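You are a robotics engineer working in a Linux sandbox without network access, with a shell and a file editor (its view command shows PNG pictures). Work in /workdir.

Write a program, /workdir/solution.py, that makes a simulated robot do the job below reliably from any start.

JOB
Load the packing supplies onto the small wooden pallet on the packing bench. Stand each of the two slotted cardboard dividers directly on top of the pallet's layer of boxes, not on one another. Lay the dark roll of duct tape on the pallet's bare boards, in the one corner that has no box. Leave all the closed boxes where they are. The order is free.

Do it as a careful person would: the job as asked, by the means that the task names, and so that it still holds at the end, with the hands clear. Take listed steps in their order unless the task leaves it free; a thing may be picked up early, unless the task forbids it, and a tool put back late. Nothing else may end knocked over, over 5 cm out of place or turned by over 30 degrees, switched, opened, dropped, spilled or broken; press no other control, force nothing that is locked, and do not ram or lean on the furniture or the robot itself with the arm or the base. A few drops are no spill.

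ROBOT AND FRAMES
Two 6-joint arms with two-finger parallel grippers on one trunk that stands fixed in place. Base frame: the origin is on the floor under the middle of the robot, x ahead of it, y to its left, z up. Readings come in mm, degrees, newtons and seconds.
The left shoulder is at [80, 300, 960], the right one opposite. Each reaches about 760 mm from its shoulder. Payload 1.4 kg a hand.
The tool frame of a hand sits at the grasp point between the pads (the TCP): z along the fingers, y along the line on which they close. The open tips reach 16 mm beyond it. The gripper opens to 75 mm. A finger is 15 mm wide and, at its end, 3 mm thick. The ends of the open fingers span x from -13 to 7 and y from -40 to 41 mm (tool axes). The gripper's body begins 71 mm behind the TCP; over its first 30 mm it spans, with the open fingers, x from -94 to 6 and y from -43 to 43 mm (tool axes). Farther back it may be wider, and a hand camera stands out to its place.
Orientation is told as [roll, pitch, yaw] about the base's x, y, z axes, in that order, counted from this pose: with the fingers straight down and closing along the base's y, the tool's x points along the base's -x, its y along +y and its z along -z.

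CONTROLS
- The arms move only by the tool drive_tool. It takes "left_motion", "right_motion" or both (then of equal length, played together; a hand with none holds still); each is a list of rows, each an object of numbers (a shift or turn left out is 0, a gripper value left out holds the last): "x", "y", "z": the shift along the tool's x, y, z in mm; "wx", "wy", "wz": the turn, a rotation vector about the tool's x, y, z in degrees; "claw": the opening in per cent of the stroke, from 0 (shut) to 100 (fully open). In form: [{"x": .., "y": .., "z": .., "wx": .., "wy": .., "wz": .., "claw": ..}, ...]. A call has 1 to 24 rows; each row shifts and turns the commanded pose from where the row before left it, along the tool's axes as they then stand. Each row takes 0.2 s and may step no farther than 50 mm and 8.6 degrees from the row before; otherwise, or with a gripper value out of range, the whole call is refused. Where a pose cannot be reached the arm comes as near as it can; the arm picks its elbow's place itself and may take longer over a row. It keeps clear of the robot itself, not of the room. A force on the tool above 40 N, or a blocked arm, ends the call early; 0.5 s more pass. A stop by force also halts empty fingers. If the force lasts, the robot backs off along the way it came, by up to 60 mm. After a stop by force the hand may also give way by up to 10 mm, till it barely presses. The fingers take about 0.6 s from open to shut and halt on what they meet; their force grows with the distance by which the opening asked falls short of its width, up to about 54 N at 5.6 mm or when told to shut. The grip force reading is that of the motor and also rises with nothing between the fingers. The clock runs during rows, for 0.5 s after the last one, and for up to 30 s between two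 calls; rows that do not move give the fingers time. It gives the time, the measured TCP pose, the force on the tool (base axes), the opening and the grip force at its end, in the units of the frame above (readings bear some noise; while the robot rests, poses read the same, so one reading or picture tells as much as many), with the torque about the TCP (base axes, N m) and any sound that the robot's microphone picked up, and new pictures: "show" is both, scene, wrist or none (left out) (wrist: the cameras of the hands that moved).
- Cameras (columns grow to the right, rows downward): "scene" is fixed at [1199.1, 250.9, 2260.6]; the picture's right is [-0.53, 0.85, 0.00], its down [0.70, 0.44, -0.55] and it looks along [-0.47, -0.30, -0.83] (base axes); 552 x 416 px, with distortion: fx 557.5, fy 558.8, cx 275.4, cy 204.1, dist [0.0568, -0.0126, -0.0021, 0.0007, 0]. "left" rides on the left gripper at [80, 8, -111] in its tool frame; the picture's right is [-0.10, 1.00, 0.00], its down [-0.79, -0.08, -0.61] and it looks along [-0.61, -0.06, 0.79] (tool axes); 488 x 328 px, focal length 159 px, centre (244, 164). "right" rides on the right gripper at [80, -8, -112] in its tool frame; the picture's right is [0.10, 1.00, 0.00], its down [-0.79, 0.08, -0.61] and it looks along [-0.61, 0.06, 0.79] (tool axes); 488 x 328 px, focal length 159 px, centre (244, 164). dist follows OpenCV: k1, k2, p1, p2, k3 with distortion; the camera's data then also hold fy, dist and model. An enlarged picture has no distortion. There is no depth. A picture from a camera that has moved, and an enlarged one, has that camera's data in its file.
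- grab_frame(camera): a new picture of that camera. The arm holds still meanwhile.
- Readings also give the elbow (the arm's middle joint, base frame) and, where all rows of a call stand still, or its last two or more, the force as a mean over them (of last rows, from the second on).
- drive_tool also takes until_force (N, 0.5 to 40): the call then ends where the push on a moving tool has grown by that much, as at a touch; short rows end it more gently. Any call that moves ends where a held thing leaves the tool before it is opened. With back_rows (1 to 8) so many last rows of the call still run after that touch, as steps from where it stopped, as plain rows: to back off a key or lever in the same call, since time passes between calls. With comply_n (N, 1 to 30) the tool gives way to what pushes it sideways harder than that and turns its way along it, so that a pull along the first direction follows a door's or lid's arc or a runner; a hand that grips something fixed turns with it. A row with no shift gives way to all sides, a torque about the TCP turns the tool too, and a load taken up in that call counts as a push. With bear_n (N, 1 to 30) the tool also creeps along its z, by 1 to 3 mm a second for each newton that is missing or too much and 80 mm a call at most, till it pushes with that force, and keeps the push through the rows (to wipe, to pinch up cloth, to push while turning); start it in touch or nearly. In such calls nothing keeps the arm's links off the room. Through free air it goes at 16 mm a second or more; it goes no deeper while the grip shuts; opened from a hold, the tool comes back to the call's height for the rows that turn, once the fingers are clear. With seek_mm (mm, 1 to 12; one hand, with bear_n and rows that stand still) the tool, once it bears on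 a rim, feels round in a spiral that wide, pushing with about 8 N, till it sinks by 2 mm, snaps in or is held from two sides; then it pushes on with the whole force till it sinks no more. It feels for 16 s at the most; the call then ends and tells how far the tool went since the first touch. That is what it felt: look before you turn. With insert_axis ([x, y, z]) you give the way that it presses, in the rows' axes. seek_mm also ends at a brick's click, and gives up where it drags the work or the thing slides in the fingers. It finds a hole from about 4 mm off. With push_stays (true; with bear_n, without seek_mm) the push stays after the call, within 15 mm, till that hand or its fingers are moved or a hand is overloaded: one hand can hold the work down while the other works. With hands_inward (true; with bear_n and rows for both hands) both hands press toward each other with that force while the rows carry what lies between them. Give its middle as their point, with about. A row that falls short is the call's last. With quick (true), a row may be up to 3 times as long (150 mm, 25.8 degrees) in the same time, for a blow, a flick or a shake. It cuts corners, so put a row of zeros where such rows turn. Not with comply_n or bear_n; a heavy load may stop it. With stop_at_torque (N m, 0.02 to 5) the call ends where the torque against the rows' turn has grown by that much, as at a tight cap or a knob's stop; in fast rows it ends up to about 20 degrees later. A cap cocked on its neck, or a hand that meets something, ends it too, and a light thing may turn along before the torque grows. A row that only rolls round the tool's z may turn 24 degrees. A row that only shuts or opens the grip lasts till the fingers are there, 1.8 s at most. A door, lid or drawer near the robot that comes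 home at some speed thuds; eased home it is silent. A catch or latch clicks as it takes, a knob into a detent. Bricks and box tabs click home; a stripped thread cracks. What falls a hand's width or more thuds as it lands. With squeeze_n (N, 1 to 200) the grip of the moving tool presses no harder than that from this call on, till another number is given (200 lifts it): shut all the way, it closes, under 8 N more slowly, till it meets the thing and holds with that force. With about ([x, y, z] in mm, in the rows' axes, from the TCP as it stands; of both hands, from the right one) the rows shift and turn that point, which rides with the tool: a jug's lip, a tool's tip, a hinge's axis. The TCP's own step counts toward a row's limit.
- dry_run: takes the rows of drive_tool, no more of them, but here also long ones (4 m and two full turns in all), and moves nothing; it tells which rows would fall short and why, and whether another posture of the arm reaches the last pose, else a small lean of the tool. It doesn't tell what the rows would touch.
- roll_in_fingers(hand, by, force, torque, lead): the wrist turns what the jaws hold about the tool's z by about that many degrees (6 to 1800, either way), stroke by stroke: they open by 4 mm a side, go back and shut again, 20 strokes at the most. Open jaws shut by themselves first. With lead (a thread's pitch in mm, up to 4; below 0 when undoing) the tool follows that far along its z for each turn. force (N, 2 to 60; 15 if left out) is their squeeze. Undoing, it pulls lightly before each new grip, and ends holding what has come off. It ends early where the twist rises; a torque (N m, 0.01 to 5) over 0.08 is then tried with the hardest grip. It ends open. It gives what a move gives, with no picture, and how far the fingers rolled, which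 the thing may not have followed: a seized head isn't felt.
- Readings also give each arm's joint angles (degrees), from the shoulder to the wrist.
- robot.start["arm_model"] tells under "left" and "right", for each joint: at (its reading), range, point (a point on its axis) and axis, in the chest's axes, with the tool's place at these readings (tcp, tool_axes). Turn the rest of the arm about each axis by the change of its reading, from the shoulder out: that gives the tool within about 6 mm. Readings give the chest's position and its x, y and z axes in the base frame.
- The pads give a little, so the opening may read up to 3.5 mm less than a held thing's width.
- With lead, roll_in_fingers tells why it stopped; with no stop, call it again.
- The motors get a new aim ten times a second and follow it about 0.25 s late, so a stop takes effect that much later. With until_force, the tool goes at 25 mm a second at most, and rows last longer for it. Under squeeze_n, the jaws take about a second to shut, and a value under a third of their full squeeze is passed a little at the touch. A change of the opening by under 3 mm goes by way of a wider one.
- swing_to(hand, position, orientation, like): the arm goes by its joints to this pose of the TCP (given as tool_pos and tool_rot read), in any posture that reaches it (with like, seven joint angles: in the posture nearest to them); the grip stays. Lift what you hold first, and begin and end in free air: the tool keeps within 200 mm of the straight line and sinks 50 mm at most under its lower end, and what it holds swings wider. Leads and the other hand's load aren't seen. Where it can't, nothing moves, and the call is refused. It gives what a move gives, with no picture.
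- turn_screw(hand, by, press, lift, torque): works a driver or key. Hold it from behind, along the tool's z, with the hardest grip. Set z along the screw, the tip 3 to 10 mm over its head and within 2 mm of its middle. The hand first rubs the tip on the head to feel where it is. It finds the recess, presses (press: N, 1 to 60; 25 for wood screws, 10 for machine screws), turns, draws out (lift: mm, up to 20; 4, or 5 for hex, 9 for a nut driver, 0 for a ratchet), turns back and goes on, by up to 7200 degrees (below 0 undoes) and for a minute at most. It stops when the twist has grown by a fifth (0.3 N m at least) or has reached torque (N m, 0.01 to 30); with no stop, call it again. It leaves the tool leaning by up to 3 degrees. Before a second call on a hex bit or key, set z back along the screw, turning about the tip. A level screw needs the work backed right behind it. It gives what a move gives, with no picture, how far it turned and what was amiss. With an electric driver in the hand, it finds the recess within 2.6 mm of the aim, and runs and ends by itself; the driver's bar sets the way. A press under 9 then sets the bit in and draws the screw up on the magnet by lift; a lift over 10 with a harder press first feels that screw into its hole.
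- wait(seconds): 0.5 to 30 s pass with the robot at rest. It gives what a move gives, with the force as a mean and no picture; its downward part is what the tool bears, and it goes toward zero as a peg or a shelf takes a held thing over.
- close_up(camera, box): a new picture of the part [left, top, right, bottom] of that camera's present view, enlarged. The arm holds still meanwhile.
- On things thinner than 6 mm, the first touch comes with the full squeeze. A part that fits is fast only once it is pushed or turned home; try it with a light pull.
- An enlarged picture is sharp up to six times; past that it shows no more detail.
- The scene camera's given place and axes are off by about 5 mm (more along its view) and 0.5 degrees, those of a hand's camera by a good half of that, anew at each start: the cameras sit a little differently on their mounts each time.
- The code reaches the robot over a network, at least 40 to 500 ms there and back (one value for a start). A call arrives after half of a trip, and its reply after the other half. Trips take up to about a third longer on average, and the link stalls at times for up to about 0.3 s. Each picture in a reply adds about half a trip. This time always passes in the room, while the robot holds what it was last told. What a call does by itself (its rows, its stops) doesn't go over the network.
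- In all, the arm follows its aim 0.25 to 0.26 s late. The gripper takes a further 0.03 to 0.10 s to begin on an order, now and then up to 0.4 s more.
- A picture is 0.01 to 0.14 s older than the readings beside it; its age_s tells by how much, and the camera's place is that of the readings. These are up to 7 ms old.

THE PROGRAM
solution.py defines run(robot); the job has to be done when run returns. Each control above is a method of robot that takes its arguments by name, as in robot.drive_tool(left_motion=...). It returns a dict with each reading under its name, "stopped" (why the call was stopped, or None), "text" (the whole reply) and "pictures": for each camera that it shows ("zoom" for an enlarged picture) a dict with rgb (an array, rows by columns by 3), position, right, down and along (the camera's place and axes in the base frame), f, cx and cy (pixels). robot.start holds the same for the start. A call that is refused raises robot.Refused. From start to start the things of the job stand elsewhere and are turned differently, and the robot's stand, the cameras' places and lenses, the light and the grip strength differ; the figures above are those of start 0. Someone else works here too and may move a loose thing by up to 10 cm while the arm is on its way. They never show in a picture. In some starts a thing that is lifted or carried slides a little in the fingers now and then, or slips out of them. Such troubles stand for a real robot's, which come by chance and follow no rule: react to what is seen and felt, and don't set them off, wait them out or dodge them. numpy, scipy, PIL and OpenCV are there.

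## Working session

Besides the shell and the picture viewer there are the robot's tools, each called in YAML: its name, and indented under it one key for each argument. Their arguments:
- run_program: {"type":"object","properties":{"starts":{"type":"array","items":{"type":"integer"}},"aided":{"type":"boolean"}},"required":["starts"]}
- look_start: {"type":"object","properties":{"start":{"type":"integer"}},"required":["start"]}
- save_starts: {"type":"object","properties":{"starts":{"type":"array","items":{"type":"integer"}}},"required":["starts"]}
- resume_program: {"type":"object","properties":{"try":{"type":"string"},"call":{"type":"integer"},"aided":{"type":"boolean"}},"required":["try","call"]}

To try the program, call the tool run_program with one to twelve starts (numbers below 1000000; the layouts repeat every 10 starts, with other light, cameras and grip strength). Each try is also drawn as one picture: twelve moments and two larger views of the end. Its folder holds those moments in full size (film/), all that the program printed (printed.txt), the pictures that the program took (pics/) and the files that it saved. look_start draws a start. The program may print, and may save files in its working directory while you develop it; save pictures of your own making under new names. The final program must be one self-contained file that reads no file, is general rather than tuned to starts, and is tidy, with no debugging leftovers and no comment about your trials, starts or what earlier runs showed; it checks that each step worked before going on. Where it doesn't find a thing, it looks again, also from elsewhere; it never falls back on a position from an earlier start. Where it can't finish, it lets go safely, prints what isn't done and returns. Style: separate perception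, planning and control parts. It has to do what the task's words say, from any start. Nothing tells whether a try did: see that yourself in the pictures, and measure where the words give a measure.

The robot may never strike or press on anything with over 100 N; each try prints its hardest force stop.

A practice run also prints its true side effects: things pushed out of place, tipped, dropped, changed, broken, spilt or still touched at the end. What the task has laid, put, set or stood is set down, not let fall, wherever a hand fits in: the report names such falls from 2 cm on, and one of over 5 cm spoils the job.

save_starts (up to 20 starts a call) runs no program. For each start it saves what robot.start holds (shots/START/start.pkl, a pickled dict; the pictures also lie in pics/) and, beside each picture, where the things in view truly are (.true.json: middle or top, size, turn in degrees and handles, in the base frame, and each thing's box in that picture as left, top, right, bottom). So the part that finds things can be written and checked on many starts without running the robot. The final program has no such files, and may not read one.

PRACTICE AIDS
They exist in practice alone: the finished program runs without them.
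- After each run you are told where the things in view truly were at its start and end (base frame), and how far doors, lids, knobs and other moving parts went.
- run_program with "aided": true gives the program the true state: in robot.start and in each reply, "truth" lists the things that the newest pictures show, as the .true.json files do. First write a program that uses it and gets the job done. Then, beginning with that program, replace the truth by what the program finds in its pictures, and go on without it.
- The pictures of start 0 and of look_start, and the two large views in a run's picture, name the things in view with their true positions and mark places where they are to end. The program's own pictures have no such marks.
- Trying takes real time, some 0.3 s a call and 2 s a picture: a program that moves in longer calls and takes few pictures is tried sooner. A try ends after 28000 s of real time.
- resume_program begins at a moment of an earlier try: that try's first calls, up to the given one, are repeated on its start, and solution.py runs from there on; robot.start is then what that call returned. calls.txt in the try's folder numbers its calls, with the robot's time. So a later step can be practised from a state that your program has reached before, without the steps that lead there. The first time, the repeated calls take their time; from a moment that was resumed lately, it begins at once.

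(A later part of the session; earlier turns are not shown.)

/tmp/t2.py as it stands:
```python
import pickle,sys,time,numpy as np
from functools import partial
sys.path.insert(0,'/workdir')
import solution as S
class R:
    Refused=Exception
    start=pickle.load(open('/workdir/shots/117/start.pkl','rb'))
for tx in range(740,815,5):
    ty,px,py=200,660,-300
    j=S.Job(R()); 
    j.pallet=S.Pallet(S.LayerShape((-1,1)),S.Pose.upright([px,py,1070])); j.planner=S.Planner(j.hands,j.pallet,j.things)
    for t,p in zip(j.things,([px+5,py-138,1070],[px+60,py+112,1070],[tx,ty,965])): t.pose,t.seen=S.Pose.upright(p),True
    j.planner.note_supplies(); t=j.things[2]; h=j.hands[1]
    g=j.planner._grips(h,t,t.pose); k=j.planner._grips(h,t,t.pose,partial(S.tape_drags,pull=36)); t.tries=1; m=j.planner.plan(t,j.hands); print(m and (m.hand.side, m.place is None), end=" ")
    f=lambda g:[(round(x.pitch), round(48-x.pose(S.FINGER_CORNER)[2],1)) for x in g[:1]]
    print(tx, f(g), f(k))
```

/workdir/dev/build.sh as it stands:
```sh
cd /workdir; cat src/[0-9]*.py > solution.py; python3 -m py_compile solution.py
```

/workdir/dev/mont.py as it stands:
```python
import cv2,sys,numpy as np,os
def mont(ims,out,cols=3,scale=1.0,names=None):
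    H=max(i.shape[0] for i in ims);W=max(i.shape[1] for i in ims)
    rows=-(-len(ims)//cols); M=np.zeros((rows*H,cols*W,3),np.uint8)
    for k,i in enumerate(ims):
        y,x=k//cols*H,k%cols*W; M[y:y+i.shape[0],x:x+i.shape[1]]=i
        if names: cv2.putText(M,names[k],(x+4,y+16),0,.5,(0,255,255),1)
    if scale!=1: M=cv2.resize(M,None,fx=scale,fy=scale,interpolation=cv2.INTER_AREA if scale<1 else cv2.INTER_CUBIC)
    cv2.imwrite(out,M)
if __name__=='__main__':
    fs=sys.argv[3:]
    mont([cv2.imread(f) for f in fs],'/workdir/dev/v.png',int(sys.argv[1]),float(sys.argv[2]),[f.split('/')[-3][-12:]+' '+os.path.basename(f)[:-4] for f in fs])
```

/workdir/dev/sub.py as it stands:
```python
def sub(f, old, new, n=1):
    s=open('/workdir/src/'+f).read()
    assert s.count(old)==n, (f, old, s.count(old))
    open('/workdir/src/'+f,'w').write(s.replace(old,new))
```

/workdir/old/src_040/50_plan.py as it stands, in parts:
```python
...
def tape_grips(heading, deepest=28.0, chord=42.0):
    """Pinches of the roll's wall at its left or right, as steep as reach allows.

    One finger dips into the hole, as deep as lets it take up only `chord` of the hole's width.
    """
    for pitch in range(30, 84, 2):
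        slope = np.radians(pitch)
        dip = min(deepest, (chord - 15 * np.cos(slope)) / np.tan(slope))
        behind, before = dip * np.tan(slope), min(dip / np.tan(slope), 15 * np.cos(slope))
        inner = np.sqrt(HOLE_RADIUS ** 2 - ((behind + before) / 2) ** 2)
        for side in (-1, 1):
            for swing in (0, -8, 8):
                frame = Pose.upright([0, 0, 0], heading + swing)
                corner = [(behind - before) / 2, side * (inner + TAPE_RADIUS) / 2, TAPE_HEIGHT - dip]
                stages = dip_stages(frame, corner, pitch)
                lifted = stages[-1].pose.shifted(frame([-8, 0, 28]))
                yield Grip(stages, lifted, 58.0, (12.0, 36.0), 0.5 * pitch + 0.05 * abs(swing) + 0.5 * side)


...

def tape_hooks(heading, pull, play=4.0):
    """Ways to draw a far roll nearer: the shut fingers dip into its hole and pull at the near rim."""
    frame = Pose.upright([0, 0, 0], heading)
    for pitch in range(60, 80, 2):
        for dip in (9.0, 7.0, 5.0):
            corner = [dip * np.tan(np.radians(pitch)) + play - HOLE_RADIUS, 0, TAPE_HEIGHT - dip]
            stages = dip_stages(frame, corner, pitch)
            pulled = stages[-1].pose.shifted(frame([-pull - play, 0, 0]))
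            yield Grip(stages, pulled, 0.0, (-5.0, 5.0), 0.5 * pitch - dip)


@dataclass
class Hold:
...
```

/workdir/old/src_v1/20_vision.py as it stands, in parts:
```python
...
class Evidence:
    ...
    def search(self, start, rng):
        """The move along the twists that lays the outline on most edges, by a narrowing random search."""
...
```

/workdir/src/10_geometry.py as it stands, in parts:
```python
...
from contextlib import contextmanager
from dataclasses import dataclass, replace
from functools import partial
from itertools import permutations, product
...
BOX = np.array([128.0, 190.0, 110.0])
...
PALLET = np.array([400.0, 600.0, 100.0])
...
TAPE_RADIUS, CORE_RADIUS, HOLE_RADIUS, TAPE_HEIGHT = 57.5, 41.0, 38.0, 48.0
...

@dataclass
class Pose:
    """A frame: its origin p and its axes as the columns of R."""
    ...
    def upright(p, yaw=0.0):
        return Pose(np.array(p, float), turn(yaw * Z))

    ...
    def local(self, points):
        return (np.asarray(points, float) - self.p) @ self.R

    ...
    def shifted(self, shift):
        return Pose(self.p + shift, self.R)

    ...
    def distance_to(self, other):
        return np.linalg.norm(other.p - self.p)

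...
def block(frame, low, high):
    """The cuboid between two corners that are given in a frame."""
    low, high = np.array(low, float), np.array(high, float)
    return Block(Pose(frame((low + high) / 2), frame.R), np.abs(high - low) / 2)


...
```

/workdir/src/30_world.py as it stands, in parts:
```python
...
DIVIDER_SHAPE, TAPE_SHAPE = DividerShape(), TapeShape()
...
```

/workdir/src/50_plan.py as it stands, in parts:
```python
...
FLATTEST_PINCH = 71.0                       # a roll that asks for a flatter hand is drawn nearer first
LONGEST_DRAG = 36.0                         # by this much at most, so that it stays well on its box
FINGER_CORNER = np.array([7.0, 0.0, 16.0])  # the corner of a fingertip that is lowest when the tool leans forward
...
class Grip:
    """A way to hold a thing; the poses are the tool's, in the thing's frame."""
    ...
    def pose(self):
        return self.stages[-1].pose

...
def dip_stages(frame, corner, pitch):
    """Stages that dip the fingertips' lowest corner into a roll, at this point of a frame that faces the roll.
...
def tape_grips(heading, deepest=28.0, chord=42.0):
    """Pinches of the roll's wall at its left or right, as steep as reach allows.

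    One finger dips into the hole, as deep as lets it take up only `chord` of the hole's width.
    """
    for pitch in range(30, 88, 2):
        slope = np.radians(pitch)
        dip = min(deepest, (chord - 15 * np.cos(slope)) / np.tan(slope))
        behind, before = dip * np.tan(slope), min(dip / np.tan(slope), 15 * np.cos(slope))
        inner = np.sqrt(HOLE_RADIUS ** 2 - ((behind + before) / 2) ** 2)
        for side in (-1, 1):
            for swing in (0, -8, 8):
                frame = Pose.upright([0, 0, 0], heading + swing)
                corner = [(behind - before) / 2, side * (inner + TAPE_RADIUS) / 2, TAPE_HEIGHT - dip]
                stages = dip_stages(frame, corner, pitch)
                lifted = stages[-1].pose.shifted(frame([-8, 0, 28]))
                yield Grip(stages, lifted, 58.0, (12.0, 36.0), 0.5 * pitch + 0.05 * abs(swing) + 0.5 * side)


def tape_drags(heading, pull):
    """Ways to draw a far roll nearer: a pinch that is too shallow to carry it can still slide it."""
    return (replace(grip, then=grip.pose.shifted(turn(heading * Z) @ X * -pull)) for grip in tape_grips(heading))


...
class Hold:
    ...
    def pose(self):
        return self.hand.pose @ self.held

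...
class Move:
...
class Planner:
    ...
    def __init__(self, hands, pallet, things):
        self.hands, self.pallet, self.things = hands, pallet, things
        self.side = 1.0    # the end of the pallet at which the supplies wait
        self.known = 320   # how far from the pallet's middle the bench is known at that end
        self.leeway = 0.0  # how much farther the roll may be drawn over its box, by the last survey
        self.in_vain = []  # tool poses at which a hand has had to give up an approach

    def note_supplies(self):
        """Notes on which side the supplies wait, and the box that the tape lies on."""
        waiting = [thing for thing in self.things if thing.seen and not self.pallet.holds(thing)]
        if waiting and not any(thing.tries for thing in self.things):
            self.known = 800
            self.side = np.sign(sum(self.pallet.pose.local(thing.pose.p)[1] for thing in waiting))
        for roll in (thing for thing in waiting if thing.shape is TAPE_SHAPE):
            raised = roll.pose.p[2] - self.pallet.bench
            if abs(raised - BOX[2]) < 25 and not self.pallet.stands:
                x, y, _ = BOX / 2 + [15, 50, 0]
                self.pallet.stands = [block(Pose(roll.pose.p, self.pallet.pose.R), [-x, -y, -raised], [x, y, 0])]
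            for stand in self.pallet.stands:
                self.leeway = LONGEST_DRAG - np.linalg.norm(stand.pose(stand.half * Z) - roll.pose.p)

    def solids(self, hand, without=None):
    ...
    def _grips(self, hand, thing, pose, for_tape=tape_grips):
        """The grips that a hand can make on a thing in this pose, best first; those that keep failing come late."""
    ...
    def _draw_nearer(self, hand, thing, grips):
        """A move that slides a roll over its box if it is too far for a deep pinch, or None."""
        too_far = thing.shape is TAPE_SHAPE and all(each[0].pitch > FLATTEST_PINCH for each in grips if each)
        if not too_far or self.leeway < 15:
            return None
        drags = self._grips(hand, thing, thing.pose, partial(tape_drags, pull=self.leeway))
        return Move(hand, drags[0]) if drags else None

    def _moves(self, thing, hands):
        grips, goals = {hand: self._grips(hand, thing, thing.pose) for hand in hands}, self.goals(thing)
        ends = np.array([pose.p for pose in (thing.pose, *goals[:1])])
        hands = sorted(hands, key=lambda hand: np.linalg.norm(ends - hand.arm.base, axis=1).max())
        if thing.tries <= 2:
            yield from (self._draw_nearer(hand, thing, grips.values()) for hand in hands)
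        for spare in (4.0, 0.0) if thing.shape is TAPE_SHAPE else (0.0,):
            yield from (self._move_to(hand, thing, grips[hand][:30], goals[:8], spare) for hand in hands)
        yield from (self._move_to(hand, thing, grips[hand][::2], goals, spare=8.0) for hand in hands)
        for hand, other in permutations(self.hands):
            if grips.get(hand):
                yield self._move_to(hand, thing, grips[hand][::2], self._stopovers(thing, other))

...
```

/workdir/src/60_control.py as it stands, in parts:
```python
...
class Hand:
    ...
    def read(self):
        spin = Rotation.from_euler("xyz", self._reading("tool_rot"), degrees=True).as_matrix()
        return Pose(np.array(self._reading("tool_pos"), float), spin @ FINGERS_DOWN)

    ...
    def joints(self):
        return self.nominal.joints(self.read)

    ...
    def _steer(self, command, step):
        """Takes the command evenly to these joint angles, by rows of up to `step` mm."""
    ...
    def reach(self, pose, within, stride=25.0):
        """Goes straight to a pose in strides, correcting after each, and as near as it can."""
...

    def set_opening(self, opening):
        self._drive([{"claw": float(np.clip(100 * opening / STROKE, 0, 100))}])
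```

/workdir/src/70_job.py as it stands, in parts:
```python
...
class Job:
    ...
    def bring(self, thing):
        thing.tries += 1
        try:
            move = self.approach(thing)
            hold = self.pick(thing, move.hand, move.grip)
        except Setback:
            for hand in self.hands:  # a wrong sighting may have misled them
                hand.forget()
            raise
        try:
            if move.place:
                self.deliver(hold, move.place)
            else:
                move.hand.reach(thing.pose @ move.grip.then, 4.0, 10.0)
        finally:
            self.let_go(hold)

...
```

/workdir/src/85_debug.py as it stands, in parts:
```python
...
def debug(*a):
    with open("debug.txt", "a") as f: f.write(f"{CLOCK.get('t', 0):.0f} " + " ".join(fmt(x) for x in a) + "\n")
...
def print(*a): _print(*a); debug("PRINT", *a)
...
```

```bash
cd /workdir && for r in runs/042_*; do echo "== $r"; grep -h "plan tape\|PRINT\|survey\|grip \|held" $r/debug.txt | awk '/plan tape/{f=1} f' | sed -e 's/survey divider.*tape True/survey/' | cut -c1-130 | head -16; done
```

```text
== runs/042_start180
268 plan tape [729.1 155.6 963.5] left [-12.4 -42.9  45.8] pitch 68.00 [471.9 -89.9 954.8] -30.13
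280 plan tape [731.8 154.6 965. ] left [-12.3 -43.   45.8] pitch 68.00 [471.9 -89.9 954.8] -30.13
300 grip miss [-1.7 -0.9  0.7] [1.  1.2 0.6] thing [732.2 154.4 966.3]
303 grip 18.70 54.20
309 held 18.70 1.38 [-16.2 -45.8  46.6] pitch 66.08 swing 0
317 held 18.70 0.62 [-15.4 -45.1  45.9] pitch 65.59 swing 0
321 held 18.70 0.76 [-15.4 -44.9  46.5] pitch 66.12 swing 0
326 held 18.70 0.41 [-15.5 -45.   46.4] pitch 65.82 swing 0
351 survey [476.1 -95.  954. ] -30;
351 PRINT Done: both dividers stand on the boxes and the tape lies in the free corner.
== runs/042_start192
222 plan tape [739.2 232.6 963.4] left [ -7.5 -44.1  44.9] pitch 66.00 [469.8 -41.3 954.9] -30.11
234 plan tape [747.1 230.4 967.6] left [ -7.  -44.2  46.6] pitch 70.00 [469.8 -41.3 954.9] -30.11
255 grip miss [ 1.2 -2.6  0.9] [-0.2  0.4 -0.9] thing [748.5 230.4 969.4]
259 grip 22.10 53.30
266 PRINT Setback: the left hand was stopped: stopped in row 3 (left hand): the held thing left the tool; the commanded pose is no
277 survey [733.6 231.7 963. ] -0;
277 plan tape [733.6 231.7 963. ] left [ -7.6 -44.   44.9] pitch 66.00 [469.8 -41.3 954.9] -30.11
293 plan tape [741.  230.3 966.2] left [ -7.2 -44.1  45.8] pitch 68.00 [469.8 -41.3 954.9] -30.11
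324 grip miss [-1.5 -0.3  0.6] [0.9 1.2 0.7] thing [742.5 229.8 968.3]
327 grip 22.70 54.00
333 held 22.70 3.38 [-10.4 -41.8  45.7] pitch 64.25 swing 0
337 PRINT Setback: the left hand was stopped: stopped in row 8 (left hand): the held thing left the tool; the commanded pose is no
349 survey [716.  204.5 962.8] -0;
349 plan tape [716.  204.5 962.8] left [ -9.5 -43.7  43.1] pitch 62.00 [469.8 -41.3 954.9] -30.11
366 plan tape [721.9 203.6 965.1] left [ -9.3 -43.7  44. ] pitch 64.00 [469.8 -41.3 954.9] -30.11
394 grip miss [ 1.8  0.9 -0.2] [-1.2 -0.2 -0.9] thing [723.7 203.3 967.2]
== runs/042_start205
204 plan tape [777.4 197.3 964.5] left [ -8.1 -44.3  50.7] pitch 80.00 None None
214 plan tape [774.  198.7 962.3] left [ -8.4 -44.2  49.9] pitch 78.00 None None
236 grip miss [ 1.6  3.5 -1.2] [-0.9 -0.2  0.2] thing [770.9 199.3 962.4]
239 grip 21.80 53.40
255 survey [755.  203.8 964.9] 0;
255 plan tape [755.  203.8 964.9] left [ -9.1 -43.9  47.5] pitch 72.00 [524.3 -96.1 955.8] -30.13
265 plan tape [751.3 204.4 961.7] left [ -9.5 -43.7  46.6] pitch 70.00 [524.3 -96.1 955.8] -30.13
282 grip miss [ 1.7 -4.5 -0.2] [-0.7  0.4 -1.6] thing [749.3 205.2 961.5]
284 grip 20.70 54.00
290 held 20.70 0.53 [-13.7 -45.4  48.1] pitch 69.80 swing 0
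296 held 20.70 2.15 [-14.3 -45.8  48.6] pitch 68.16 swing 0
302 held 20.40 0.36 [-14.2 -45.2  48. ] pitch 67.39 swing 0
305 held 20.40 0.36 [-14.  -45.3  48.1] pitch 67.54 swing 0
325 survey [529.3 -97.8 956.8] -30;
325 PRINT Done: both dividers stand on the boxes and the tape lies in the free corner.
== runs/042_start225
238 plan tape [777.5 198.9 964.2] left [ -8.2 -44.3  49.9] pitch 78.00 None None
250 plan tape [771.5 200.7 959. ] left [ -8.6 -44.2  49.1] pitch 76.00 None None
275 grip miss [ 2.3  0.8 -1.8] [-0.4  0.9 -0.9] thing [766.7 201.8 957.4]
278 grip 23.20 54.10
298 survey [744.1 209.6 963.5] 2;
298 plan tape [744.1 209.6 963.5] left [-10.2 -43.5  45.8] pitch 68.00 [524.2 -95.6 954.8] -25.02
309 plan tape [738.2 210.3 960.2] left [-10.5 -43.4  44.9] pitch 66.00 [524.2 -95.6 954.8] -25.02
334 grip miss [-2.3  0.1 -1.8] [0.7 0.8 0.5] thing [736.  210.7 959.8]
337 grip 22.40 54.30
344 held 22.40 3.52 [-10.2 -45.4  43.8] pitch 63.63 swing 0
352 held 22.30 0.20 [-10.  -45.3  44.4] pitch 63.54 swing 0
357 held 22.30 1.37 [-10.1 -44.9  43.5] pitch 62.97 swing 0
362 held 22.30 0.65 [-10.1 -44.8  44. ] pitch 63.64 swing 0
387 survey [526.  -98.9 952.5] -25;
387 PRINT Done: both dividers stand on the boxes and the tape lies in the free corner.
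== runs/042_start275
249 plan tape [780.4 193.7 963.2] left [ -8.3 -44.3  50.7] pitch 80.00 None None
261 plan tape [776.3 195.2 961.5] left [ -8.6 -44.2  49.9] pitch 78.00 None None
286 grip miss [ 2.5 -0.8  0. ] [-0.6 -0.6 -1.7] thing [773.7 196.1 961.6]
289 grip 21.40 54.00
308 survey [757.1 204.7 964.1] 2;
308 plan tape [757.1 204.7 964.1] left [-10.4 -43.6  47.5] pitch 72.00 [520.1 -97.9 955.8] -25.54
320 plan tape [754.  205.  961.5] left [-10.5 -43.6  47.5] pitch 72.00 [520.1 -97.9 955.8] -25.54
340 grip miss [ 0.6 -3.9 -2.2] [ 0.   0.8 -0.4] thing [751.4 205.8 961.3]
343 grip 22.30 53.80
351 held 22.30 2.89 [-15.1 -45.   46.6] pitch 69.87 swing 0
359 held 22.30 0.41 [-14.8 -45.2  46.8] pitch 69.49 swing 0
365 held 22.30 0.46 [-14.8 -44.6  46.6] pitch 69.50 swing 0
370 held 22.30 0.84 [-14.5 -44.3  47.2] pitch 70.13 swing 0
392 survey [ 527.  -104.6  953.2] -31;
392 PRINT Done: both dividers stand on the boxes and the tape lies in the free corner.
== runs/042_start295
281 plan tape [774.5 194.7 968.5] left [ -8.5 -44.2  49.9] pitch 78.00 None None
294 plan tape [772.3 195.5 967.9] left [ -8.6 -44.2  49.9] pitch 78.00 None None
316 grip miss [ 2.2 -3.4 -0.8] [-0.9 -0.1 -1.5] thing [771.9 195.8 969.1]
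319 grip 16.80 54.10
337 survey [769.  197.  968.3] 2;
337 plan tape [769.  197.  968.3] left [ -9.7 -44.   49.9] pitch 78.00 None None
350 plan tape [767.4 197.1 966.5] left [ -9.9 -43.9  49.1] pitch 76.00 None None
370 grip miss [ 3.5 -3.  -1.2] [-1.9  1.  -0.8] thing [763.3 197.8 965.3]
373 grip 20.60 54.20
395 survey [760.6 201.2 968.3] 2;
395 plan tape [760.6 201.2 968.3] left [-10.4 -43.7  48.3] pitch 74.00 [523.7 -99.3 961.3] -25.23
406 plan tape [758.8 201.4 967.4] left [-10.5 -43.7  48.3] pitch 74.00 [523.7 -99.3 961.3] -25.23
426 grip miss [-0.1 -4.8 -0.4] [0.3 0.6 0.2] thing [758.4 201.9 968.4]
429 grip 17.10 54.40
436 held 17.10 0.82 [-19.9 -44.1  50.6] pitch 74.21 swing 0
444 held 17.10 0.69 [-20.1 -44.6  50.1] pitch 73.71 swing 0
== runs/042_start305
220 plan tape [771.9 200.6 967.1] left [ -8.1 -44.3  49.9] pitch 78.00 None None
231 plan tape [770.2 201.2 964.9] left [ -8.4 -44.2  49.1] pitch 76.00 None None
253 grip miss [0.6 2.7 1. ] [0.2 0.1 0.5] thing [767.1 201.6 964.4]
256 grip 19.10 54.00
272 survey [746.5 207.9 966.8] -0;
272 plan tape [746.5 207.9 966.8] left [ -8.8 -43.9  46.6] pitch 70.00 [520.7 -95.  958.4] -29.65
282 plan tape [744.7 208.3 965.2] left [ -8.9 -43.9  46.6] pitch 70.00 [520.7 -95.  958.4] -29.65
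303 grip miss [ 2.8  0.7 -0.6] [-0.8  0.4 -1.1] thing [743.  208.7 965.3]
305 grip 21.40 54.10
311 held 21.10 1.31 [-12.7 -46.5  47. ] pitch 68.50 swing 0
319 held 20.70 1.52 [-13.7 -47.2  49.5] pitch 70.03 swing 0
322 held 20.70 2.09 [-13.5 -46.3  48.7] pitch 69.04 swing 0
327 held 20.70 2.00 [-13.4 -46.1  48.6] pitch 68.69 swing 0
348 survey [522.1 -97.7 958.9] -30;
348 PRINT Done: both dividers stand on the boxes and the tape lies in the free corner.
== runs/042_start315
203 plan tape [783.4 201.1 967.1] left [ -7.7 -44.4  51.5] pitch 82.00 None None
214 plan tape [777.1 202.2 965.4] left [ -8.2 -44.3  49.9] pitch 78.00 None None
232 grip miss [ 3.6 -2.2 -2.6] [-2.2 -0.1 -1.4] thing [774.8 202.6 966.2]
235 grip 21.20 54.10
253 survey [764.1 210.1 967.2] 2;
253 plan tape [764.1 210.1 967.2] left [ -9.4 -43.9  48.3] pitch 74.00 [530.9 -94.5 958.2] -24.97
264 plan tape [759.1 210.9 963.9] left [ -9.9 -43.7  47.5] pitch 72.00 [530.9 -94.5 958.2] -24.97
283 grip miss [ 1.5 -2.9  1.6] [-0.6  0.7 -0.8] thing [757.  211.5 963.9]
286 grip 0.00 40.20
294 PRINT Setback: the fingers missed the tape.
301 survey [812.1 215.6 967. ] -0;
301 PRINT Setback: no hand can take the tape to its place.
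301 survey [812.1 215.6 967. ] 0;
301 PRINT Setback: no hand can take the tape to its place.
301 survey [812.1 215.6 967.1] 0;
301 PRINT Setback: no hand can take the tape to its place.
```

```bash
cd /workdir && awk '$1>=264 && $1<=301' runs/042_start315/debug.txt | cut -c1-170; python3 dev/mont.py 3 1 runs/042_start315/fit04{0,1,6,7,8,9}.jpg
```

```text
264 sight 45 tape <[759.3 206.3 963.3] yaw 2.2 tilt 0.7 s 0.91 n 66> moved [-4.9 -3.8 -3.9] tcp in thing [-87.9 -18.3 141.4]
264 learn left [ 0.9  0.2 -0.4  5.2  2.   3.9] 1.49 [ 0.3  1.3 -0.1  2.7 -0.2 -0.2]
264 plan tape [759.1 210.9 963.9] left [ -9.9 -43.7  47.5] pitch 72.00 [530.9 -94.5 958.2] -24.97
267 new way False
267 route left [ 671.  188. 1102.]
267 sight 46 tape <[759.4 213.9 965.2] yaw 2.6 tilt 0.2 s 0.85 n 67> moved [0.3 3.1 1.3] tcp in thing [-88.1 -21.3 136.9]
267 learn left [ 0.1  0.  -0.4 -0.4 -2.6 -1.3] 0.21 [ 0.1  1.4 -0.1  2.7 -0.4 -0. ]
273 sight 47 tape <[756.  208.8 963.4] yaw 1.9 tilt 0.6 s 0.96 n 26> moved [-3.1 -2.4 -0.7] tcp in thing [-26.9 -35.2  84.6]
273 learn left [-0.2 -0.6  0.3  2.4  2.5  0.5] 0.39 [ 0.3  1.5 -0.   1.9 -0.3 -0.1]
277 sight 48 tape <[759.5 210.6 965.2] yaw 2.3 tilt 0.5 s 0.92 n 30> moved [ 0.5 -0.3  0.4] tcp in thing [-10.1 -43.4  66.6]
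277 learn left [ 0.2  0.4 -0.1 -0.2  0.1 -0.5] 0.26 [ 0.3  1.5 -0.   2.3 -0.3  0. ]
281 sight 49 tape <[757.5 214.4 965.4] yaw 2.8 tilt 0.2 s 0.90 n 30> moved [-0.8  3.4  1.1] tcp in thing [ -9.4 -47.6  44.8]
281 learn left [ 0.1  0.1 -0.6  0.4 -3.4 -1.2] 0.33 [ 0.1  1.6 -0.   2.4 -0.5  0.2]
283 sight 50 tape <[757.5 212.1 963.7] yaw 2.4 tilt 0.3 s 0.90 n 30> moved [ 0.3  0.7 -0.5] tcp in thing [ -8.4 -46.7  49. ]
283 learn left [ 0.   0.1 -0.1 -0.3 -0.7  0.5] 0.12 [ 0.   1.6 -0.1  2.5 -0.5  0.2]
283 grip miss [ 1.5 -2.9  1.6] [-0.6  0.7 -0.8] thing [757.  211.5 963.9]
286 grip 0.00 40.20
294 PRINT Setback: the fingers missed the tape.
294 new way False
294 route left [ 559.  292. 1214.] [ 259.  537. 1240.]
301 measure 51 divider <[ 672.2 -439.1 1066.9] yaw -0.1 tilt 0.2 s 0.92 n 59> moved [-0. -0. -0.]
301 measure 52 divider <[ 731.8 -188.8 1070.4] yaw 15.3 tilt 0.2 s 0.88 n 65> moved [-0. -0. -0.]
301 measure 53 tape <[766.  215.  965.2] yaw 2.4 tilt 3.0 s 0.06 n 70> moved [9.  3.5 1.3]
301 rough tape <[811.4 216.1 965.3] yaw 0.0 tilt 0.0 s 0.91 n 79> <[ 866.8  188.2 1069.3] yaw 0.0 tilt 0.0 s 0.27 n 79> <[756.  238.  858.2] yaw 0.0 tilt 0.0 s 0.00 n 0> 
301 measure 54 tape <[812.1 215.6 967. ] yaw -0.0 tilt 0.2 s 0.90 n 79> moved [ 0.7 -0.5  1.7]
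301 survey divider True [ 672.2 -439.1 1066.9] -0; divider True [ 731.8 -188.8 1070.4] 15; tape True [812.1 215.6 967. ] -0;
301 PRINT Setback: no hand can take the tape to its place.
301 measure 55 divider <[ 672.2 -439.1 1066.9] yaw -0.1 tilt 0.2 s 0.92 n 59> moved [0. 0. 0.]
301 measure 56 divider <[ 731.8 -188.7 1070.5] yaw 15.3 tilt 0.2 s 0.89 n 65> moved [0. 0. 0.]
301 measure 57 tape <[812.1 215.6 967. ] yaw 0.0 tilt 0.2 s 0.90 n 79> moved [-0.   0.  -0.1]
301 survey divider True [ 672.2 -439.1 1066.9] -0; divider True [ 731.8 -188.7 1070.5] 15; tape True [812.1 215.6 967. ] 0;
301 PRINT Setback: no hand can take the tape to its place.
301 measure 58 divider <[ 672.2 -439.1 1066.9] yaw -0.1 tilt 0.2 s 0.92 n 59> moved [ 0.  0. -0.]
301 measure 59 divider <[ 731.8 -188.8 1070.5] yaw 15.3 tilt 0.2 s 0.89 n 65> moved [-0.  -0.   0.1]
301 measure 60 tape <[812.1 215.6 967.1] yaw 0.0 tilt 0.2 s 0.90 n 79> moved [ 0.  -0.   0.1]
301 survey divider True [ 672.2 -439.1 1066.9] -0; divider True [ 731.8 -188.8 1070.5] 15; tape True [812.1 215.6 967.1] 0;
301 PRINT Setback: no hand can take the tape to its place.
301 measure 61 divider <[ 672.3 -439.1 1066.9] yaw -0.1 tilt 0.2 s 0.92 n 59> moved [0. 0. 0.]
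301 measure 62 divider <[ 731.8 -188.7 1070.5] yaw 15.3 tilt 0.2 s 0.89 n 65> moved [ 0.   0.  -0.1]
301 measure 63 tape <[812.1 215.6 967.1] yaw 0.0 tilt 0.2 s 0.90 n 79> moved [0. 0. 0.]
301 survey divider True [ 672.3 -439.1 1066.9] -0; divider True [ 731.8 -188.7 1070.5] 15; tape True [812.1 215.6 967.1] 0;
301 PRINT Setback: no hand can take the tape to its place.
301 measure 64 divider <[ 672.3 -439.1 1066.9] yaw -0.1 tilt 0.2 s 0.92 n 59> moved [ 0. -0. -0.]
301 measure 65 divider <[ 731.8 -188.8 1070.5] yaw 15.3 tilt 0.2 s 0.89 n 65> moved [-0. -0.  0.]
301 measure 66 tape <[812.1 215.6 967. ] yaw 0.0 tilt 0.2 s 0.90 n 79> moved [-0.  -0.  -0.1]
301 survey divider True [ 672.3 -439.1 1066.9] -0; divider True [ 731.8 -188.8 1070.5] 15; tape True [812.1 215.6 967. ] 0;
301 PRINT Setback: no hand can take the tape to its place.
301 measure 67 divider <[ 672.2 -439.1 1066.9] yaw -0.1 tilt 0.2 s 0.92 n 59> moved [-0.1 -0.  -0. ]
301 measure 68 divider <[ 731.8 -188.8 1070.4] yaw 15.3 tilt 0.2 s 0.89 n 65> moved [-0.  0. -0.]
301 measure 69 tape <[812.1 215.6 967.1] yaw 0.0 tilt 0.2 s 0.90 n 79> moved [ 0. -0.  0.]
301 survey divider True [ 672.2 -439.1 1066.9] -0; divider True [ 731.8 -188.8 1070.4] 15; tape True [812.1 215.6 967.1] 0;
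301 PRINT Setback: no hand can take the tape to its place.
301 measure 70 divider <[ 672.3 -439.1 1066.9] yaw -0.1 tilt 0.2 s 0.92 n 59> moved [0. 0. 0.]
301 measure 71 divider <[ 731.8 -188.8 1070.5] yaw 15.3 tilt 0.2 s 0.89 n 65> moved [ 0. -0.  0.]
301 measure 72 tape <[812.1 215.7 967. ] yaw 0.0 tilt 0.2 s 0.90 n 79> moved [-0.   0.  -0.1]
301 survey divider True [ 672.3 -439.1 1066.9] -0; divider True [ 731.8 -188.8 1070.5] 15; tape True [812.1 215.7 967. ] 0;
301 PRINT Not done: tape not in its place.
```

View /workdir/dev/v.png

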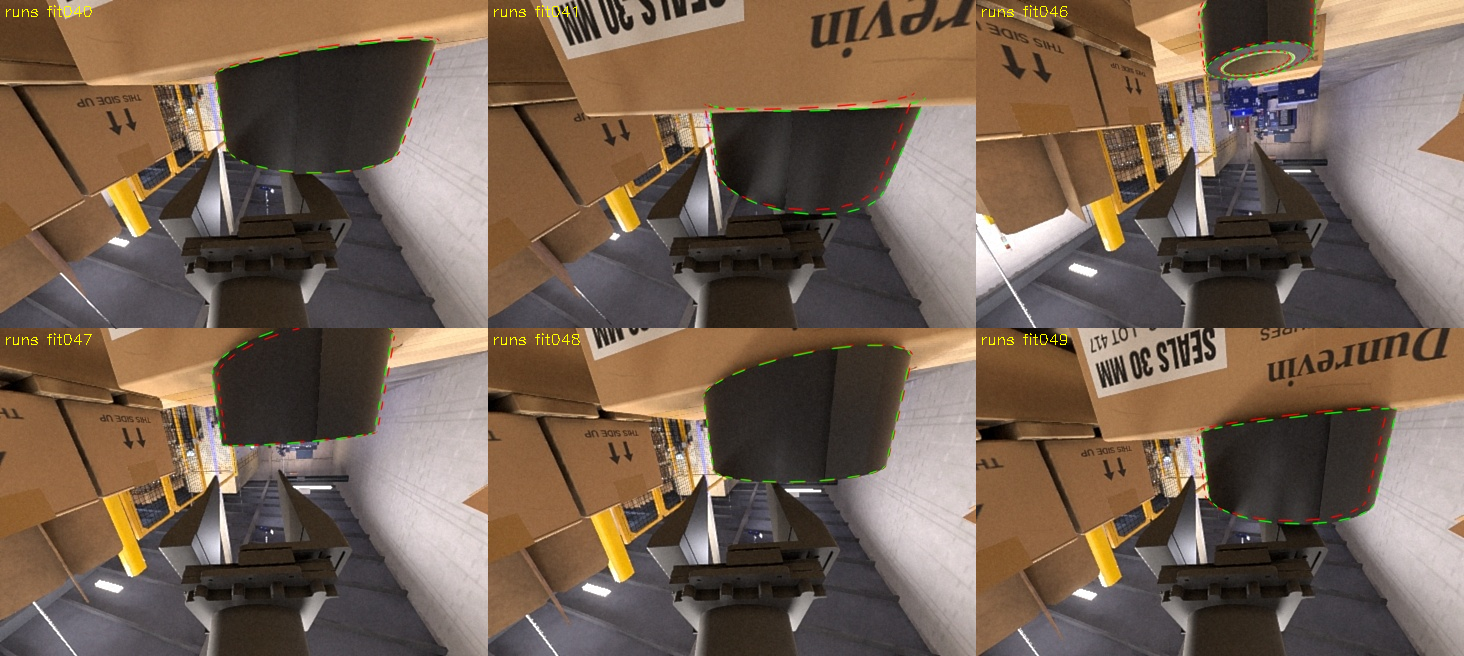

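```bash
cd /workdir && grep -l "missed the tape" runs/0[234]*/printed.txt; ls -d runs/0[234]* | wc -l; python3 - <<'E'
import re,glob,numpy as np
out=[]
for f in sorted(glob.glob('runs/0[234]*_start*/debug.txt')):
    if int(f[5:8])<26: continue
    L=open(f).read().splitlines(); M=[l for l in open(f.replace('debug','moves'))]
    cur=None
    for i,l in enumerate(L):
        m=re.search(r'plan (\w+) \[([^\]]*)\] (\w+) \[([^\]]*)\] pitch ([\d.]+) (\S+)',l)
        if m: cur=(m.group(1),float(m.group(5)),m.group(6)!='None',np.array(m.group(4).split(),float))
        m=re.match(r'(\d+) grip ([\d.]+) ',l)
        if m and cur and cur[0]=='tape' and (cur[2] or int(f[5:8])>40):
            t=int(m.group(1))
            k=[j for j,x in enumerate(M) if abs(float(x.split()[0])-t)<=0.55]
            if not k: continue
            p=[np.array(re.search(r'true \[([^\]]*)\]',M[j]).group(1).split(),float) for j in (k[0]-1,k[0])]
            miss=re.search(r'miss \[([^\]]*)\]',L[i-1]); 
            out.append((cur[1],round(p[1][2]-p[0][2],1),float(m.group(2)),miss and np.array(miss.group(1).split(),float),f[5:17]))
for lo,hi in ((30,45),(46,57),(58,65),(66,69),(70,73),(74,90)):
    r=[o for o in out if lo<=o[0]<=hi]
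    print(lo,hi,len(r),'rise',np.round(np.percentile([o[1] for o in r],[0,50,90,100]),1),'open',np.round(np.percentile([o[2] for o in r],[0,10,50,100]),1))
r=[o for o in out if o[0]>=66 and o[3] is not None]
A=np.array([[*o[3],1] for o in r]); 
for name,y in (('rise',[o[1] for o in r]),('open',[max(o[2],14) for o in r])): print(name,np.linalg.lstsq(A,np.array(y),rcond=None)[0].round(2))
for o in sorted(r,key=lambda o:o[2])[:12]: print(o)
E
```

```text
runs/042_start315/printed.txt
116
30 45 28 rise [-6.2 -1.   0.1  0.4] open [19.6 20.2 21.1 22. ]
46 57 13 rise [-1.9  0.8  3.   3.4] open [18.4 20.8 22.4 23.8]
58 65 24 rise [-1.7  0.6  2.6  3.6] open [20.5 21.3 22.6 24.9]
66 69 13 rise [-1.7  0.6  2.   4.3] open [18.7 21.  22.7 25.5]
70 73 25 rise [-2.8  0.9  4.4 10.7] open [ 0.  19.9 22.1 24.5]
74 90 26 rise [-2.5  1.6  3.6  5.8] open [16.8 17.5 21.  24.4]
rise [ 0.5  -0.19  0.94  1.21]
open [-0.22  0.3  -0.93 21.44]
(72.0, np.float64(10.7), 0.0, array([ 1.5, -2.9,  1.6]), '042_start315')
(78.0, np.float64(3.7), 16.8, array([ 2.2, -3.4, -0.8]), '042_start295')
(74.0, np.float64(1.8), 17.1, array([-0.1, -4.8, -0.4]), '042_start295')
(76.0, np.float64(2.8), 17.3, array([1.2, 0.2, 0.8]), '041_start245')
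(72.0, np.float64(3.0), 17.6, array([ 2.7, -1. , -0.3]), '039_start185')
(76.0, np.float64(5.8), 17.7, array([ 0.2, -1.7,  0.6]), '040_start245')
(78.0, np.float64(4.8), 18.5, array([ 0.6, -3. , -0.7]), '029_start125')
(68.0, np.float64(-0.3), 18.7, array([-1.7, -0.9,  0.7]), '042_start180')
(76.0, np.float64(0.3), 19.1, array([0.6, 2.7, 1. ]), '042_start305')
(74.0, np.float64(0.8), 19.6, array([-0.7, -2.4, -0.3]), '039_start165')
(74.0, np.float64(1.9), 19.7, array([-1.9,  0.4,  1.1]), '040_start205')
(72.0, np.float64(0.8), 19.8, array([ 0.4, -2.8, -1. ]), '041_start245')
```

```bash
cd /workdir && cp -r src old/src_042 && python3 - <<'E'
import sys; sys.path.insert(0,'dev')
from sub import sub
s=open('src/50_plan.py').read()
a=s.index('def tape_drags'); b=s.index('@dataclass\nclass Hold')
s=s[:a]+'''def tape_hooks(heading, pull, play=4.0):
    """Ways to draw a far roll nearer: the shut fingers dip into its hole and pull at the near rim."""
    frame = Pose.upright([0, 0, 0], heading)
    for pitch in range(60, 84, 2):
        for dip in (9.0, 7.0, 5.0, 3.0, 1.0):
            corner = [dip * np.tan(np.radians(pitch)) + play - HOLE_RADIUS, 0, TAPE_HEIGHT - dip]
            stages = dip_stages(frame, corner, pitch)
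            pulled = stages[-1].pose.shifted(frame([-pull - play, 0, 0]))
            yield Grip(stages, pulled, 0.0, (-5.0, 5.0), 0.5 * pitch - dip)


'''+s[b:]
s=s.replace("range(30, 88, 2)","range(30, 84, 2)").replace("LONGEST_DRAG = 36.0 ","LONGEST_PULL = 30.0 ")
open('src/50_plan.py','w').write(s)
sub('10_geometry.py','from dataclasses import dataclass, replace\n','from dataclasses import dataclass\n')
sub('50_plan.py','''        for roll in (thing for thing in waiting if thing.shape is TAPE_SHAPE):
            raised = roll.pose.p[2] - self.pallet.bench
            if abs(raised - BOX[2]) < 25 and not self.pallet.stands:
                x, y, _ = BOX / 2 + [15, 50, 0]
                self.pallet.stands = [block(Pose(roll.pose.p, self.pallet.pose.R), [-x, -y, -raised], [x, y, 0])]
            for stand in self.pallet.stands:
                self.leeway = LONGEST_DRAG - np.linalg.norm(stand.pose(stand.half * Z) - roll.pose.p)
''','''        self.leeway = 0.0
        for roll in (thing for thing in waiting if thing.shape is TAPE_SHAPE):
            raised, (x, y, _) = roll.pose.p[2] - self.pallet.bench, BOX / 2 + [15, 50, 0]
            if abs(raised - BOX[2]) < 25 and roll.pose.distance_to(self.pallet.pose) > PALLET[1] / 2:
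                stand = block(Pose(roll.pose.p, self.pallet.pose.R), [-x, -y, -raised], [x, y, 0])
                self.pallet.stands = self.pallet.stands or [stand]
                self.leeway = LONGEST_PULL + self.pallet.stands[0].pose.local(roll.pose.p)[0]
''')
sub('50_plan.py','''        if not too_far or self.leeway < 15:
            return None
        drags = self._grips(hand, thing, thing.pose, partial(tape_drags, pull=self.leeway))
        return Move(hand, drags[0]) if drags else None
''','''        if not too_far or self.leeway < 12 or (thing.tries > 3 and any(grips)):
            return None
        hooks = self._grips(hand, thing, thing.pose, partial(tape_hooks, pull=self.leeway))
        return Move(hand, hooks[0]) if hooks else None
''')
sub('50_plan.py','''        if thing.tries <= 2:
            yield from (self._draw_nearer(hand, thing, grips.values()) for hand in hands)
''','''        yield from (self._draw_nearer(hand, thing, grips.values()) for hand in hands)
''')
sub('60_control.py','''    def set_opening(self, opening):''','''    def rake(self, pose, lean=4.0):
        """Goes to a pose nearby with the fingers bearing down lightly: the soft wrist is commanded `lean` too low."""
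        lead, down = self.command - self.joints, lean * self.arm.sign * np.eye(6)[3]
        for command in (self.command + down, self.arm.joints(pose) + lead + down, self.arm.joints(pose) + lead):
            self._steer(command, 5.0)

    def set_opening(self, opening):''')
sub('70_job.py','move.hand.reach(thing.pose @ move.grip.then, 4.0, 10.0)','move.hand.rake(thing.pose @ move.grip.then)')
E
sh dev/build.sh; grep -n "def distance_to" -A3 src/10_geometry.py; sed -i 's/partial(S.tape_drags,pull=36))/partial(S.tape_hooks,pull=30))/; s/range(740,815,5)/range(745,850,10)/' /tmp/t2.py; python3 /tmp/t2.py
```

```text
82:    def distance_to(self, other):
83-        return np.linalg.norm(other.p - self.p)
84-
85-    def angle_to(self, other):
('left', False) 745 [(70, np.float64(13.4))] [(64, np.float64(9.0))]
('left', True) 755 [(72, np.float64(12.1))] [(66, np.float64(9.0))]
('left', True) 765 [(76, np.float64(9.6))] [(68, np.float64(9.0))]
('left', True) 775 [(78, np.float64(8.3))] [(72, np.float64(9.0))]
('left', True) 785 [(82, np.float64(5.6))] [(74, np.float64(7.0))]
('left', True) 795 [(82, np.float64(5.6))] [(76, np.float64(5.0))]
('left', True) 805 [] [(76, np.float64(3.0))]
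('left', True) 815 [] [(76, np.float64(1.0))]
('left', True) 825 [] [(80, np.float64(1.0))]
('left', True) 835 [] [(82, np.float64(1.0))]
None 845 [] []
```

```bash
cd /workdir && python3 - <<'E'
import sys; sys.path.insert(0,'dev')
from sub import sub
sub('50_plan.py',''' and roll.pose.distance_to(self.pallet.pose) > PALLET[1] / 2:''',':')
E
sh dev/build.sh
```

```text
(no output)
```

run_program:
  starts: [315,295,245,205,275,325]

```text
start 315: the program ran to its end; ended at 371 s after 298 calls; force stops 0; side effects: none; picture: runs/043_start315/film.png
truly, at the start (base frame, mm): small cardboard divider middle [570.0, 180.0, 1085.0], turned -90.0 degrees; pallet stack top [660.0, -300.0, 1070.0], turned -90.0 degrees; small cardboard divider middle [570.0, 179.0, 935.0], turned -90.0 degrees; duct tape middle [776.0, 200.0, 994.0], turned -90.0 degrees; free pallet corner top [525.0, -100.0, 960.0], turned -90.0 degrees; cardboard box middle [526.0, -300.0, 1015.0], turned -90.0 degrees; cardboard box middle [526.0, -498.0, 1015.0], turned -90.0 degrees; small wooden pallet middle [660.0, -300.0, 910.0], turned -90.0 degrees; cardboard box middle [660.0, -300.0, 1015.0], turned -91.0 degrees; cardboard box middle [780.0, 180.0, 915.0], turned -90.0 degrees; cardboard box middle [660.0, -498.0, 1015.0], turned -90.0 degrees; cardboard box middle [660.0, -102.0, 1015.0], turned -90.0 degrees
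truly, at the end (base frame, mm): small cardboard divider middle [660.0, -439.0, 1145.0], turned -91.0 degrees; small cardboard divider middle [721.0, -187.0, 1145.0], turned -75.0 degrees; duct tape middle [527.0, -100.0, 984.0], turned -135.0 degrees; free pallet corner top [525.0, -100.0, 960.0], turned -90.0 degrees; cardboard box middle [526.0, -498.0, 1015.0], turned -90.0 degrees; cardboard box middle [526.0, -300.0, 1015.0], turned -90.0 degrees
truly, parts that move: right case flap turns from 0 (shut) to 165 (open) degrees: 125 at the start, 125 to 125 on the way, 125 at the end
Done: both dividers stand on the boxes and the tape lies in the free corner.

start 295: the program ran to its end; ended at 642 s after 466 calls; force stops 0; side effects: none; picture: runs/043_start295/film.png
truly, at the start (base frame, mm): small cardboard divider middle [570.0, 180.0, 1085.0], turned -90.0 degrees; pallet stack top [660.0, -300.0, 1070.0], turned -90.0 degrees; small cardboard divider middle [570.0, 179.0, 935.0], turned -90.0 degrees; duct tape middle [776.0, 200.0, 994.0], turned -90.0 degrees; free pallet corner top [525.0, -100.0, 960.0], turned -90.0 degrees; cardboard box middle [526.0, -300.0, 1015.0], turned -90.0 degrees; cardboard box middle [526.0, -498.0, 1015.0], turned -90.0 degrees; small wooden pallet middle [660.0, -300.0, 910.0], turned -90.0 degrees; cardboard box middle [660.0, -300.0, 1015.0], turned -91.0 degrees; cardboard box middle [780.0, 180.0, 915.0], turned -90.0 degrees; cardboard box middle [660.0, -498.0, 1015.0], turned -90.0 degrees; cardboard box middle [660.0, -102.0, 1015.0], turned -90.0 degrees
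truly, at the end (base frame, mm): small cardboard divider middle [667.0, -437.0, 1145.0], turned -90.0 degrees; small cardboard divider middle [667.0, -231.0, 1145.0], turned 180.0 degrees; duct tape middle [525.0, -94.0, 984.0], turned -149.0 degrees; cardboard box middle [526.0, -498.0, 1015.0], turned -90.0 degrees
truly, parts that move: front case flap turns from 0 (shut) to 165 (open) degrees: 125 at the start, 125 to 125 on the way, 125 at the end; right case flap turns from 0 (shut) to 165 (open) degrees: 125 at the start, 125 to 125 on the way, 125 at the end
Setback: the divider doesn't show where it was.
Setback: the divider has swung down in the fingers.
Setback: the divider has swung down in the fingers.
Setback: the left hand was stopped: stopped in row 7 (left hand): the held thing left the tool; the commanded pose is now the measured one.
Done: both dividers stand on the boxes and the tape lies in the free corner.

start 245: the program ran to its end; ended at 362 s after 284 calls; force stops 0; side effects: none; picture: runs/043_start245/film.png
truly, at the start (base frame, mm): small cardboard divider middle [570.0, 180.0, 1085.0], turned -90.0 degrees; pallet stack top [660.0, -300.0, 1070.0], turned -90.0 degrees; small cardboard divider middle [570.0, 179.0, 935.0], turned -90.0 degrees; duct tape middle [776.0, 200.0, 994.0], turned -90.0 degrees; free pallet corner top [525.0, -100.0, 960.0], turned -90.0 degrees; cardboard box middle [526.0, -300.0, 1015.0], turned -90.0 degrees; cardboard box middle [526.0, -498.0, 1015.0], turned -90.0 degrees; small wooden pallet middle [660.0, -300.0, 910.0], turned -90.0 degrees; cardboard box middle [660.0, -300.0, 1015.0], turned -91.0 degrees; cardboard box middle [780.0, 180.0, 915.0], turned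 -90.0 degrees; cardboard box middle [660.0, -498.0, 1015.0], turned -90.0 degrees; cardboard box middle [660.0, -102.0, 1015.0], turned -90.0 degrees
truly, at the end (base frame, mm): small cardboard divider middle [667.0, -435.0, 1145.0], turned -90.0 degrees; small cardboard divider middle [724.0, -180.0, 1145.0], turned -76.0 degrees; duct tape middle [524.0, -97.0, 984.0], turned -123.0 degrees; free pallet corner top [525.0, -100.0, 960.0], turned -90.0 degrees; cardboard box middle [526.0, -498.0, 1015.0], turned -90.0 degrees; cardboard box middle [526.0, -300.0, 1015.0], turned -90.0 degrees
truly, parts that move: right case flap turns from 0 (shut) to 165 (open) degrees: 125 at the start, 125 to 125 on the way, 125 at the end
Done: both dividers stand on the boxes and the tape lies in the free corner.

start 205: the program ran to its end; ended at 352 s after 290 calls; force stops 0; side effects: none; picture: runs/043_start205/film.png
truly, at the start (base frame, mm): small cardboard divider middle [570.0, 180.0, 1085.0], turned -90.0 degrees; pallet stack top [660.0, -300.0, 1070.0], turned -90.0 degrees; small cardboard divider middle [570.0, 179.0, 935.0], turned -90.0 degrees; duct tape middle [776.0, 200.0, 994.0], turned -90.0 degrees; free pallet corner top [525.0, -100.0, 960.0], turned -90.0 degrees; cardboard box middle [526.0, -300.0, 1015.0], turned -90.0 degrees; cardboard box middle [526.0, -498.0, 1015.0], turned -90.0 degrees; small wooden pallet middle [660.0, -300.0, 910.0], turned -90.0 degrees; cardboard box middle [660.0, -300.0, 1015.0], turned -91.0 degrees; cardboard box middle [780.0, 180.0, 915.0], turned -90.0 degrees; cardboard box middle [660.0, -498.0, 1015.0], turned -90.0 degrees; cardboard box middle [660.0, -102.0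, 1015.0], turned -90.0 degrees
truly, at the end (base frame, mm): small cardboard divider middle [664.0, -437.0, 1145.0], turned -90.0 degrees; small cardboard divider middle [731.0, -189.0, 1145.0], turned -73.0 degrees; duct tape middle [527.0, -98.0, 984.0], turned -116.0 degrees; free pallet corner top [525.0, -100.0, 960.0], turned -90.0 degrees; cardboard box middle [526.0, -498.0, 1015.0], turned -90.0 degrees
truly, parts that move: right case flap turns from 0 (shut) to 165 (open) degrees: 125 at the start, 125 to 125 on the way, 125 at the end
Setback: the divider has swung down in the fingers.
Done: both dividers stand on the boxes and the tape lies in the free corner.

start 275: the program ran to its end; ended at 505 s after 347 calls; force stops 0; side effects: none; picture: runs/043_start275/film.png
truly, at the start (base frame, mm): small cardboard divider middle [570.0, 180.0, 1085.0], turned -90.0 degrees; pallet stack top [660.0, -300.0, 1070.0], turned -90.0 degrees; small cardboard divider middle [570.0, 179.0, 935.0], turned -90.0 degrees; duct tape middle [776.0, 200.0, 994.0], turned -90.0 degrees; free pallet corner top [525.0, -100.0, 960.0], turned -90.0 degrees; cardboard box middle [526.0, -300.0, 1015.0], turned -90.0 degrees; cardboard box middle [526.0, -498.0, 1015.0], turned -90.0 degrees; small wooden pallet middle [660.0, -300.0, 910.0], turned -90.0 degrees; cardboard box middle [660.0, -300.0, 1015.0], turned -91.0 degrees; cardboard box middle [780.0, 180.0, 915.0], turned -90.0 degrees; cardboard box middle [660.0, -498.0, 1015.0], turned -90.0 degrees; cardboard box middle [660.0, -102.0, 1015.0], turned -90.0 degrees
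truly, at the end (base frame, mm): small cardboard divider middle [658.0, -434.0, 1145.0], turned -90.0 degrees; pallet stack top [660.0, -300.0, 1070.0], turned -90.0 degrees; small cardboard divider middle [721.0, -185.0, 1145.0], turned -74.0 degrees; duct tape middle [525.0, -98.0, 984.0], turned -133.0 degrees; free pallet corner top [525.0, -100.0, 960.0], turned -90.0 degrees; cardboard box middle [526.0, -498.0, 1015.0], turned -90.0 degrees; cardboard box middle [526.0, -300.0, 1015.0], turned -90.0 degrees
truly, parts that move: right case flap turns from 0 (shut) to 165 (open) degrees: 125 at the start, 125 to 125 on the way, 125 at the end
Setback: the divider doesn't show where it was.
Done: both dividers stand on the boxes and the tape lies in the free corner.

start 325: the program ran to its end; ended at 531 s after 360 calls; force stops 0; side effects: none; picture: runs/043_start325/film.png
truly, at the start (base frame, mm): small cardboard divider middle [570.0, 180.0, 1085.0], turned -90.0 degrees; pallet stack top [660.0, -300.0, 1070.0], turned -90.0 degrees; small cardboard divider middle [570.0, 179.0, 935.0], turned -90.0 degrees; duct tape middle [776.0, 200.0, 994.0], turned -90.0 degrees; free pallet corner top [525.0, -100.0, 960.0], turned -90.0 degrees; cardboard box middle [526.0, -300.0, 1015.0], turned -90.0 degrees; cardboard box middle [526.0, -498.0, 1015.0], turned -90.0 degrees; small wooden pallet middle [660.0, -300.0, 910.0], turned -90.0 degrees; cardboard box middle [660.0, -300.0, 1015.0], turned -91.0 degrees; cardboard box middle [780.0, 180.0, 915.0], turned -90.0 degrees; cardboard box middle [660.0, -498.0, 1015.0], turned -90.0 degrees; cardboard box middle [660.0, -102.0, 1015.0], turned -90.0 degrees
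truly, at the end (base frame, mm): small cardboard divider middle [664.0, -437.0, 1145.0], turned -90.0 degrees; small cardboard divider middle [725.0, -187.0, 1145.0], turned -75.0 degrees; duct tape middle [526.0, -99.0, 984.0], turned -137.0 degrees; free pallet corner top [525.0, -100.0, 960.0], turned -90.0 degrees; cardboard box middle [526.0, -498.0, 1015.0], turned -90.0 degrees; cardboard box middle [526.0, -300.0, 1015.0], turned -90.0 degrees
truly, parts that move: right case flap turns from 0 (shut) to 165 (open) degrees: 125 at the start, 125 to 125 on the way, 125 at the end
The tape sits loosely in the fingers and is put back for a new grip.
Done: both dividers stand on the boxes and the tape lies in the free corner.
```

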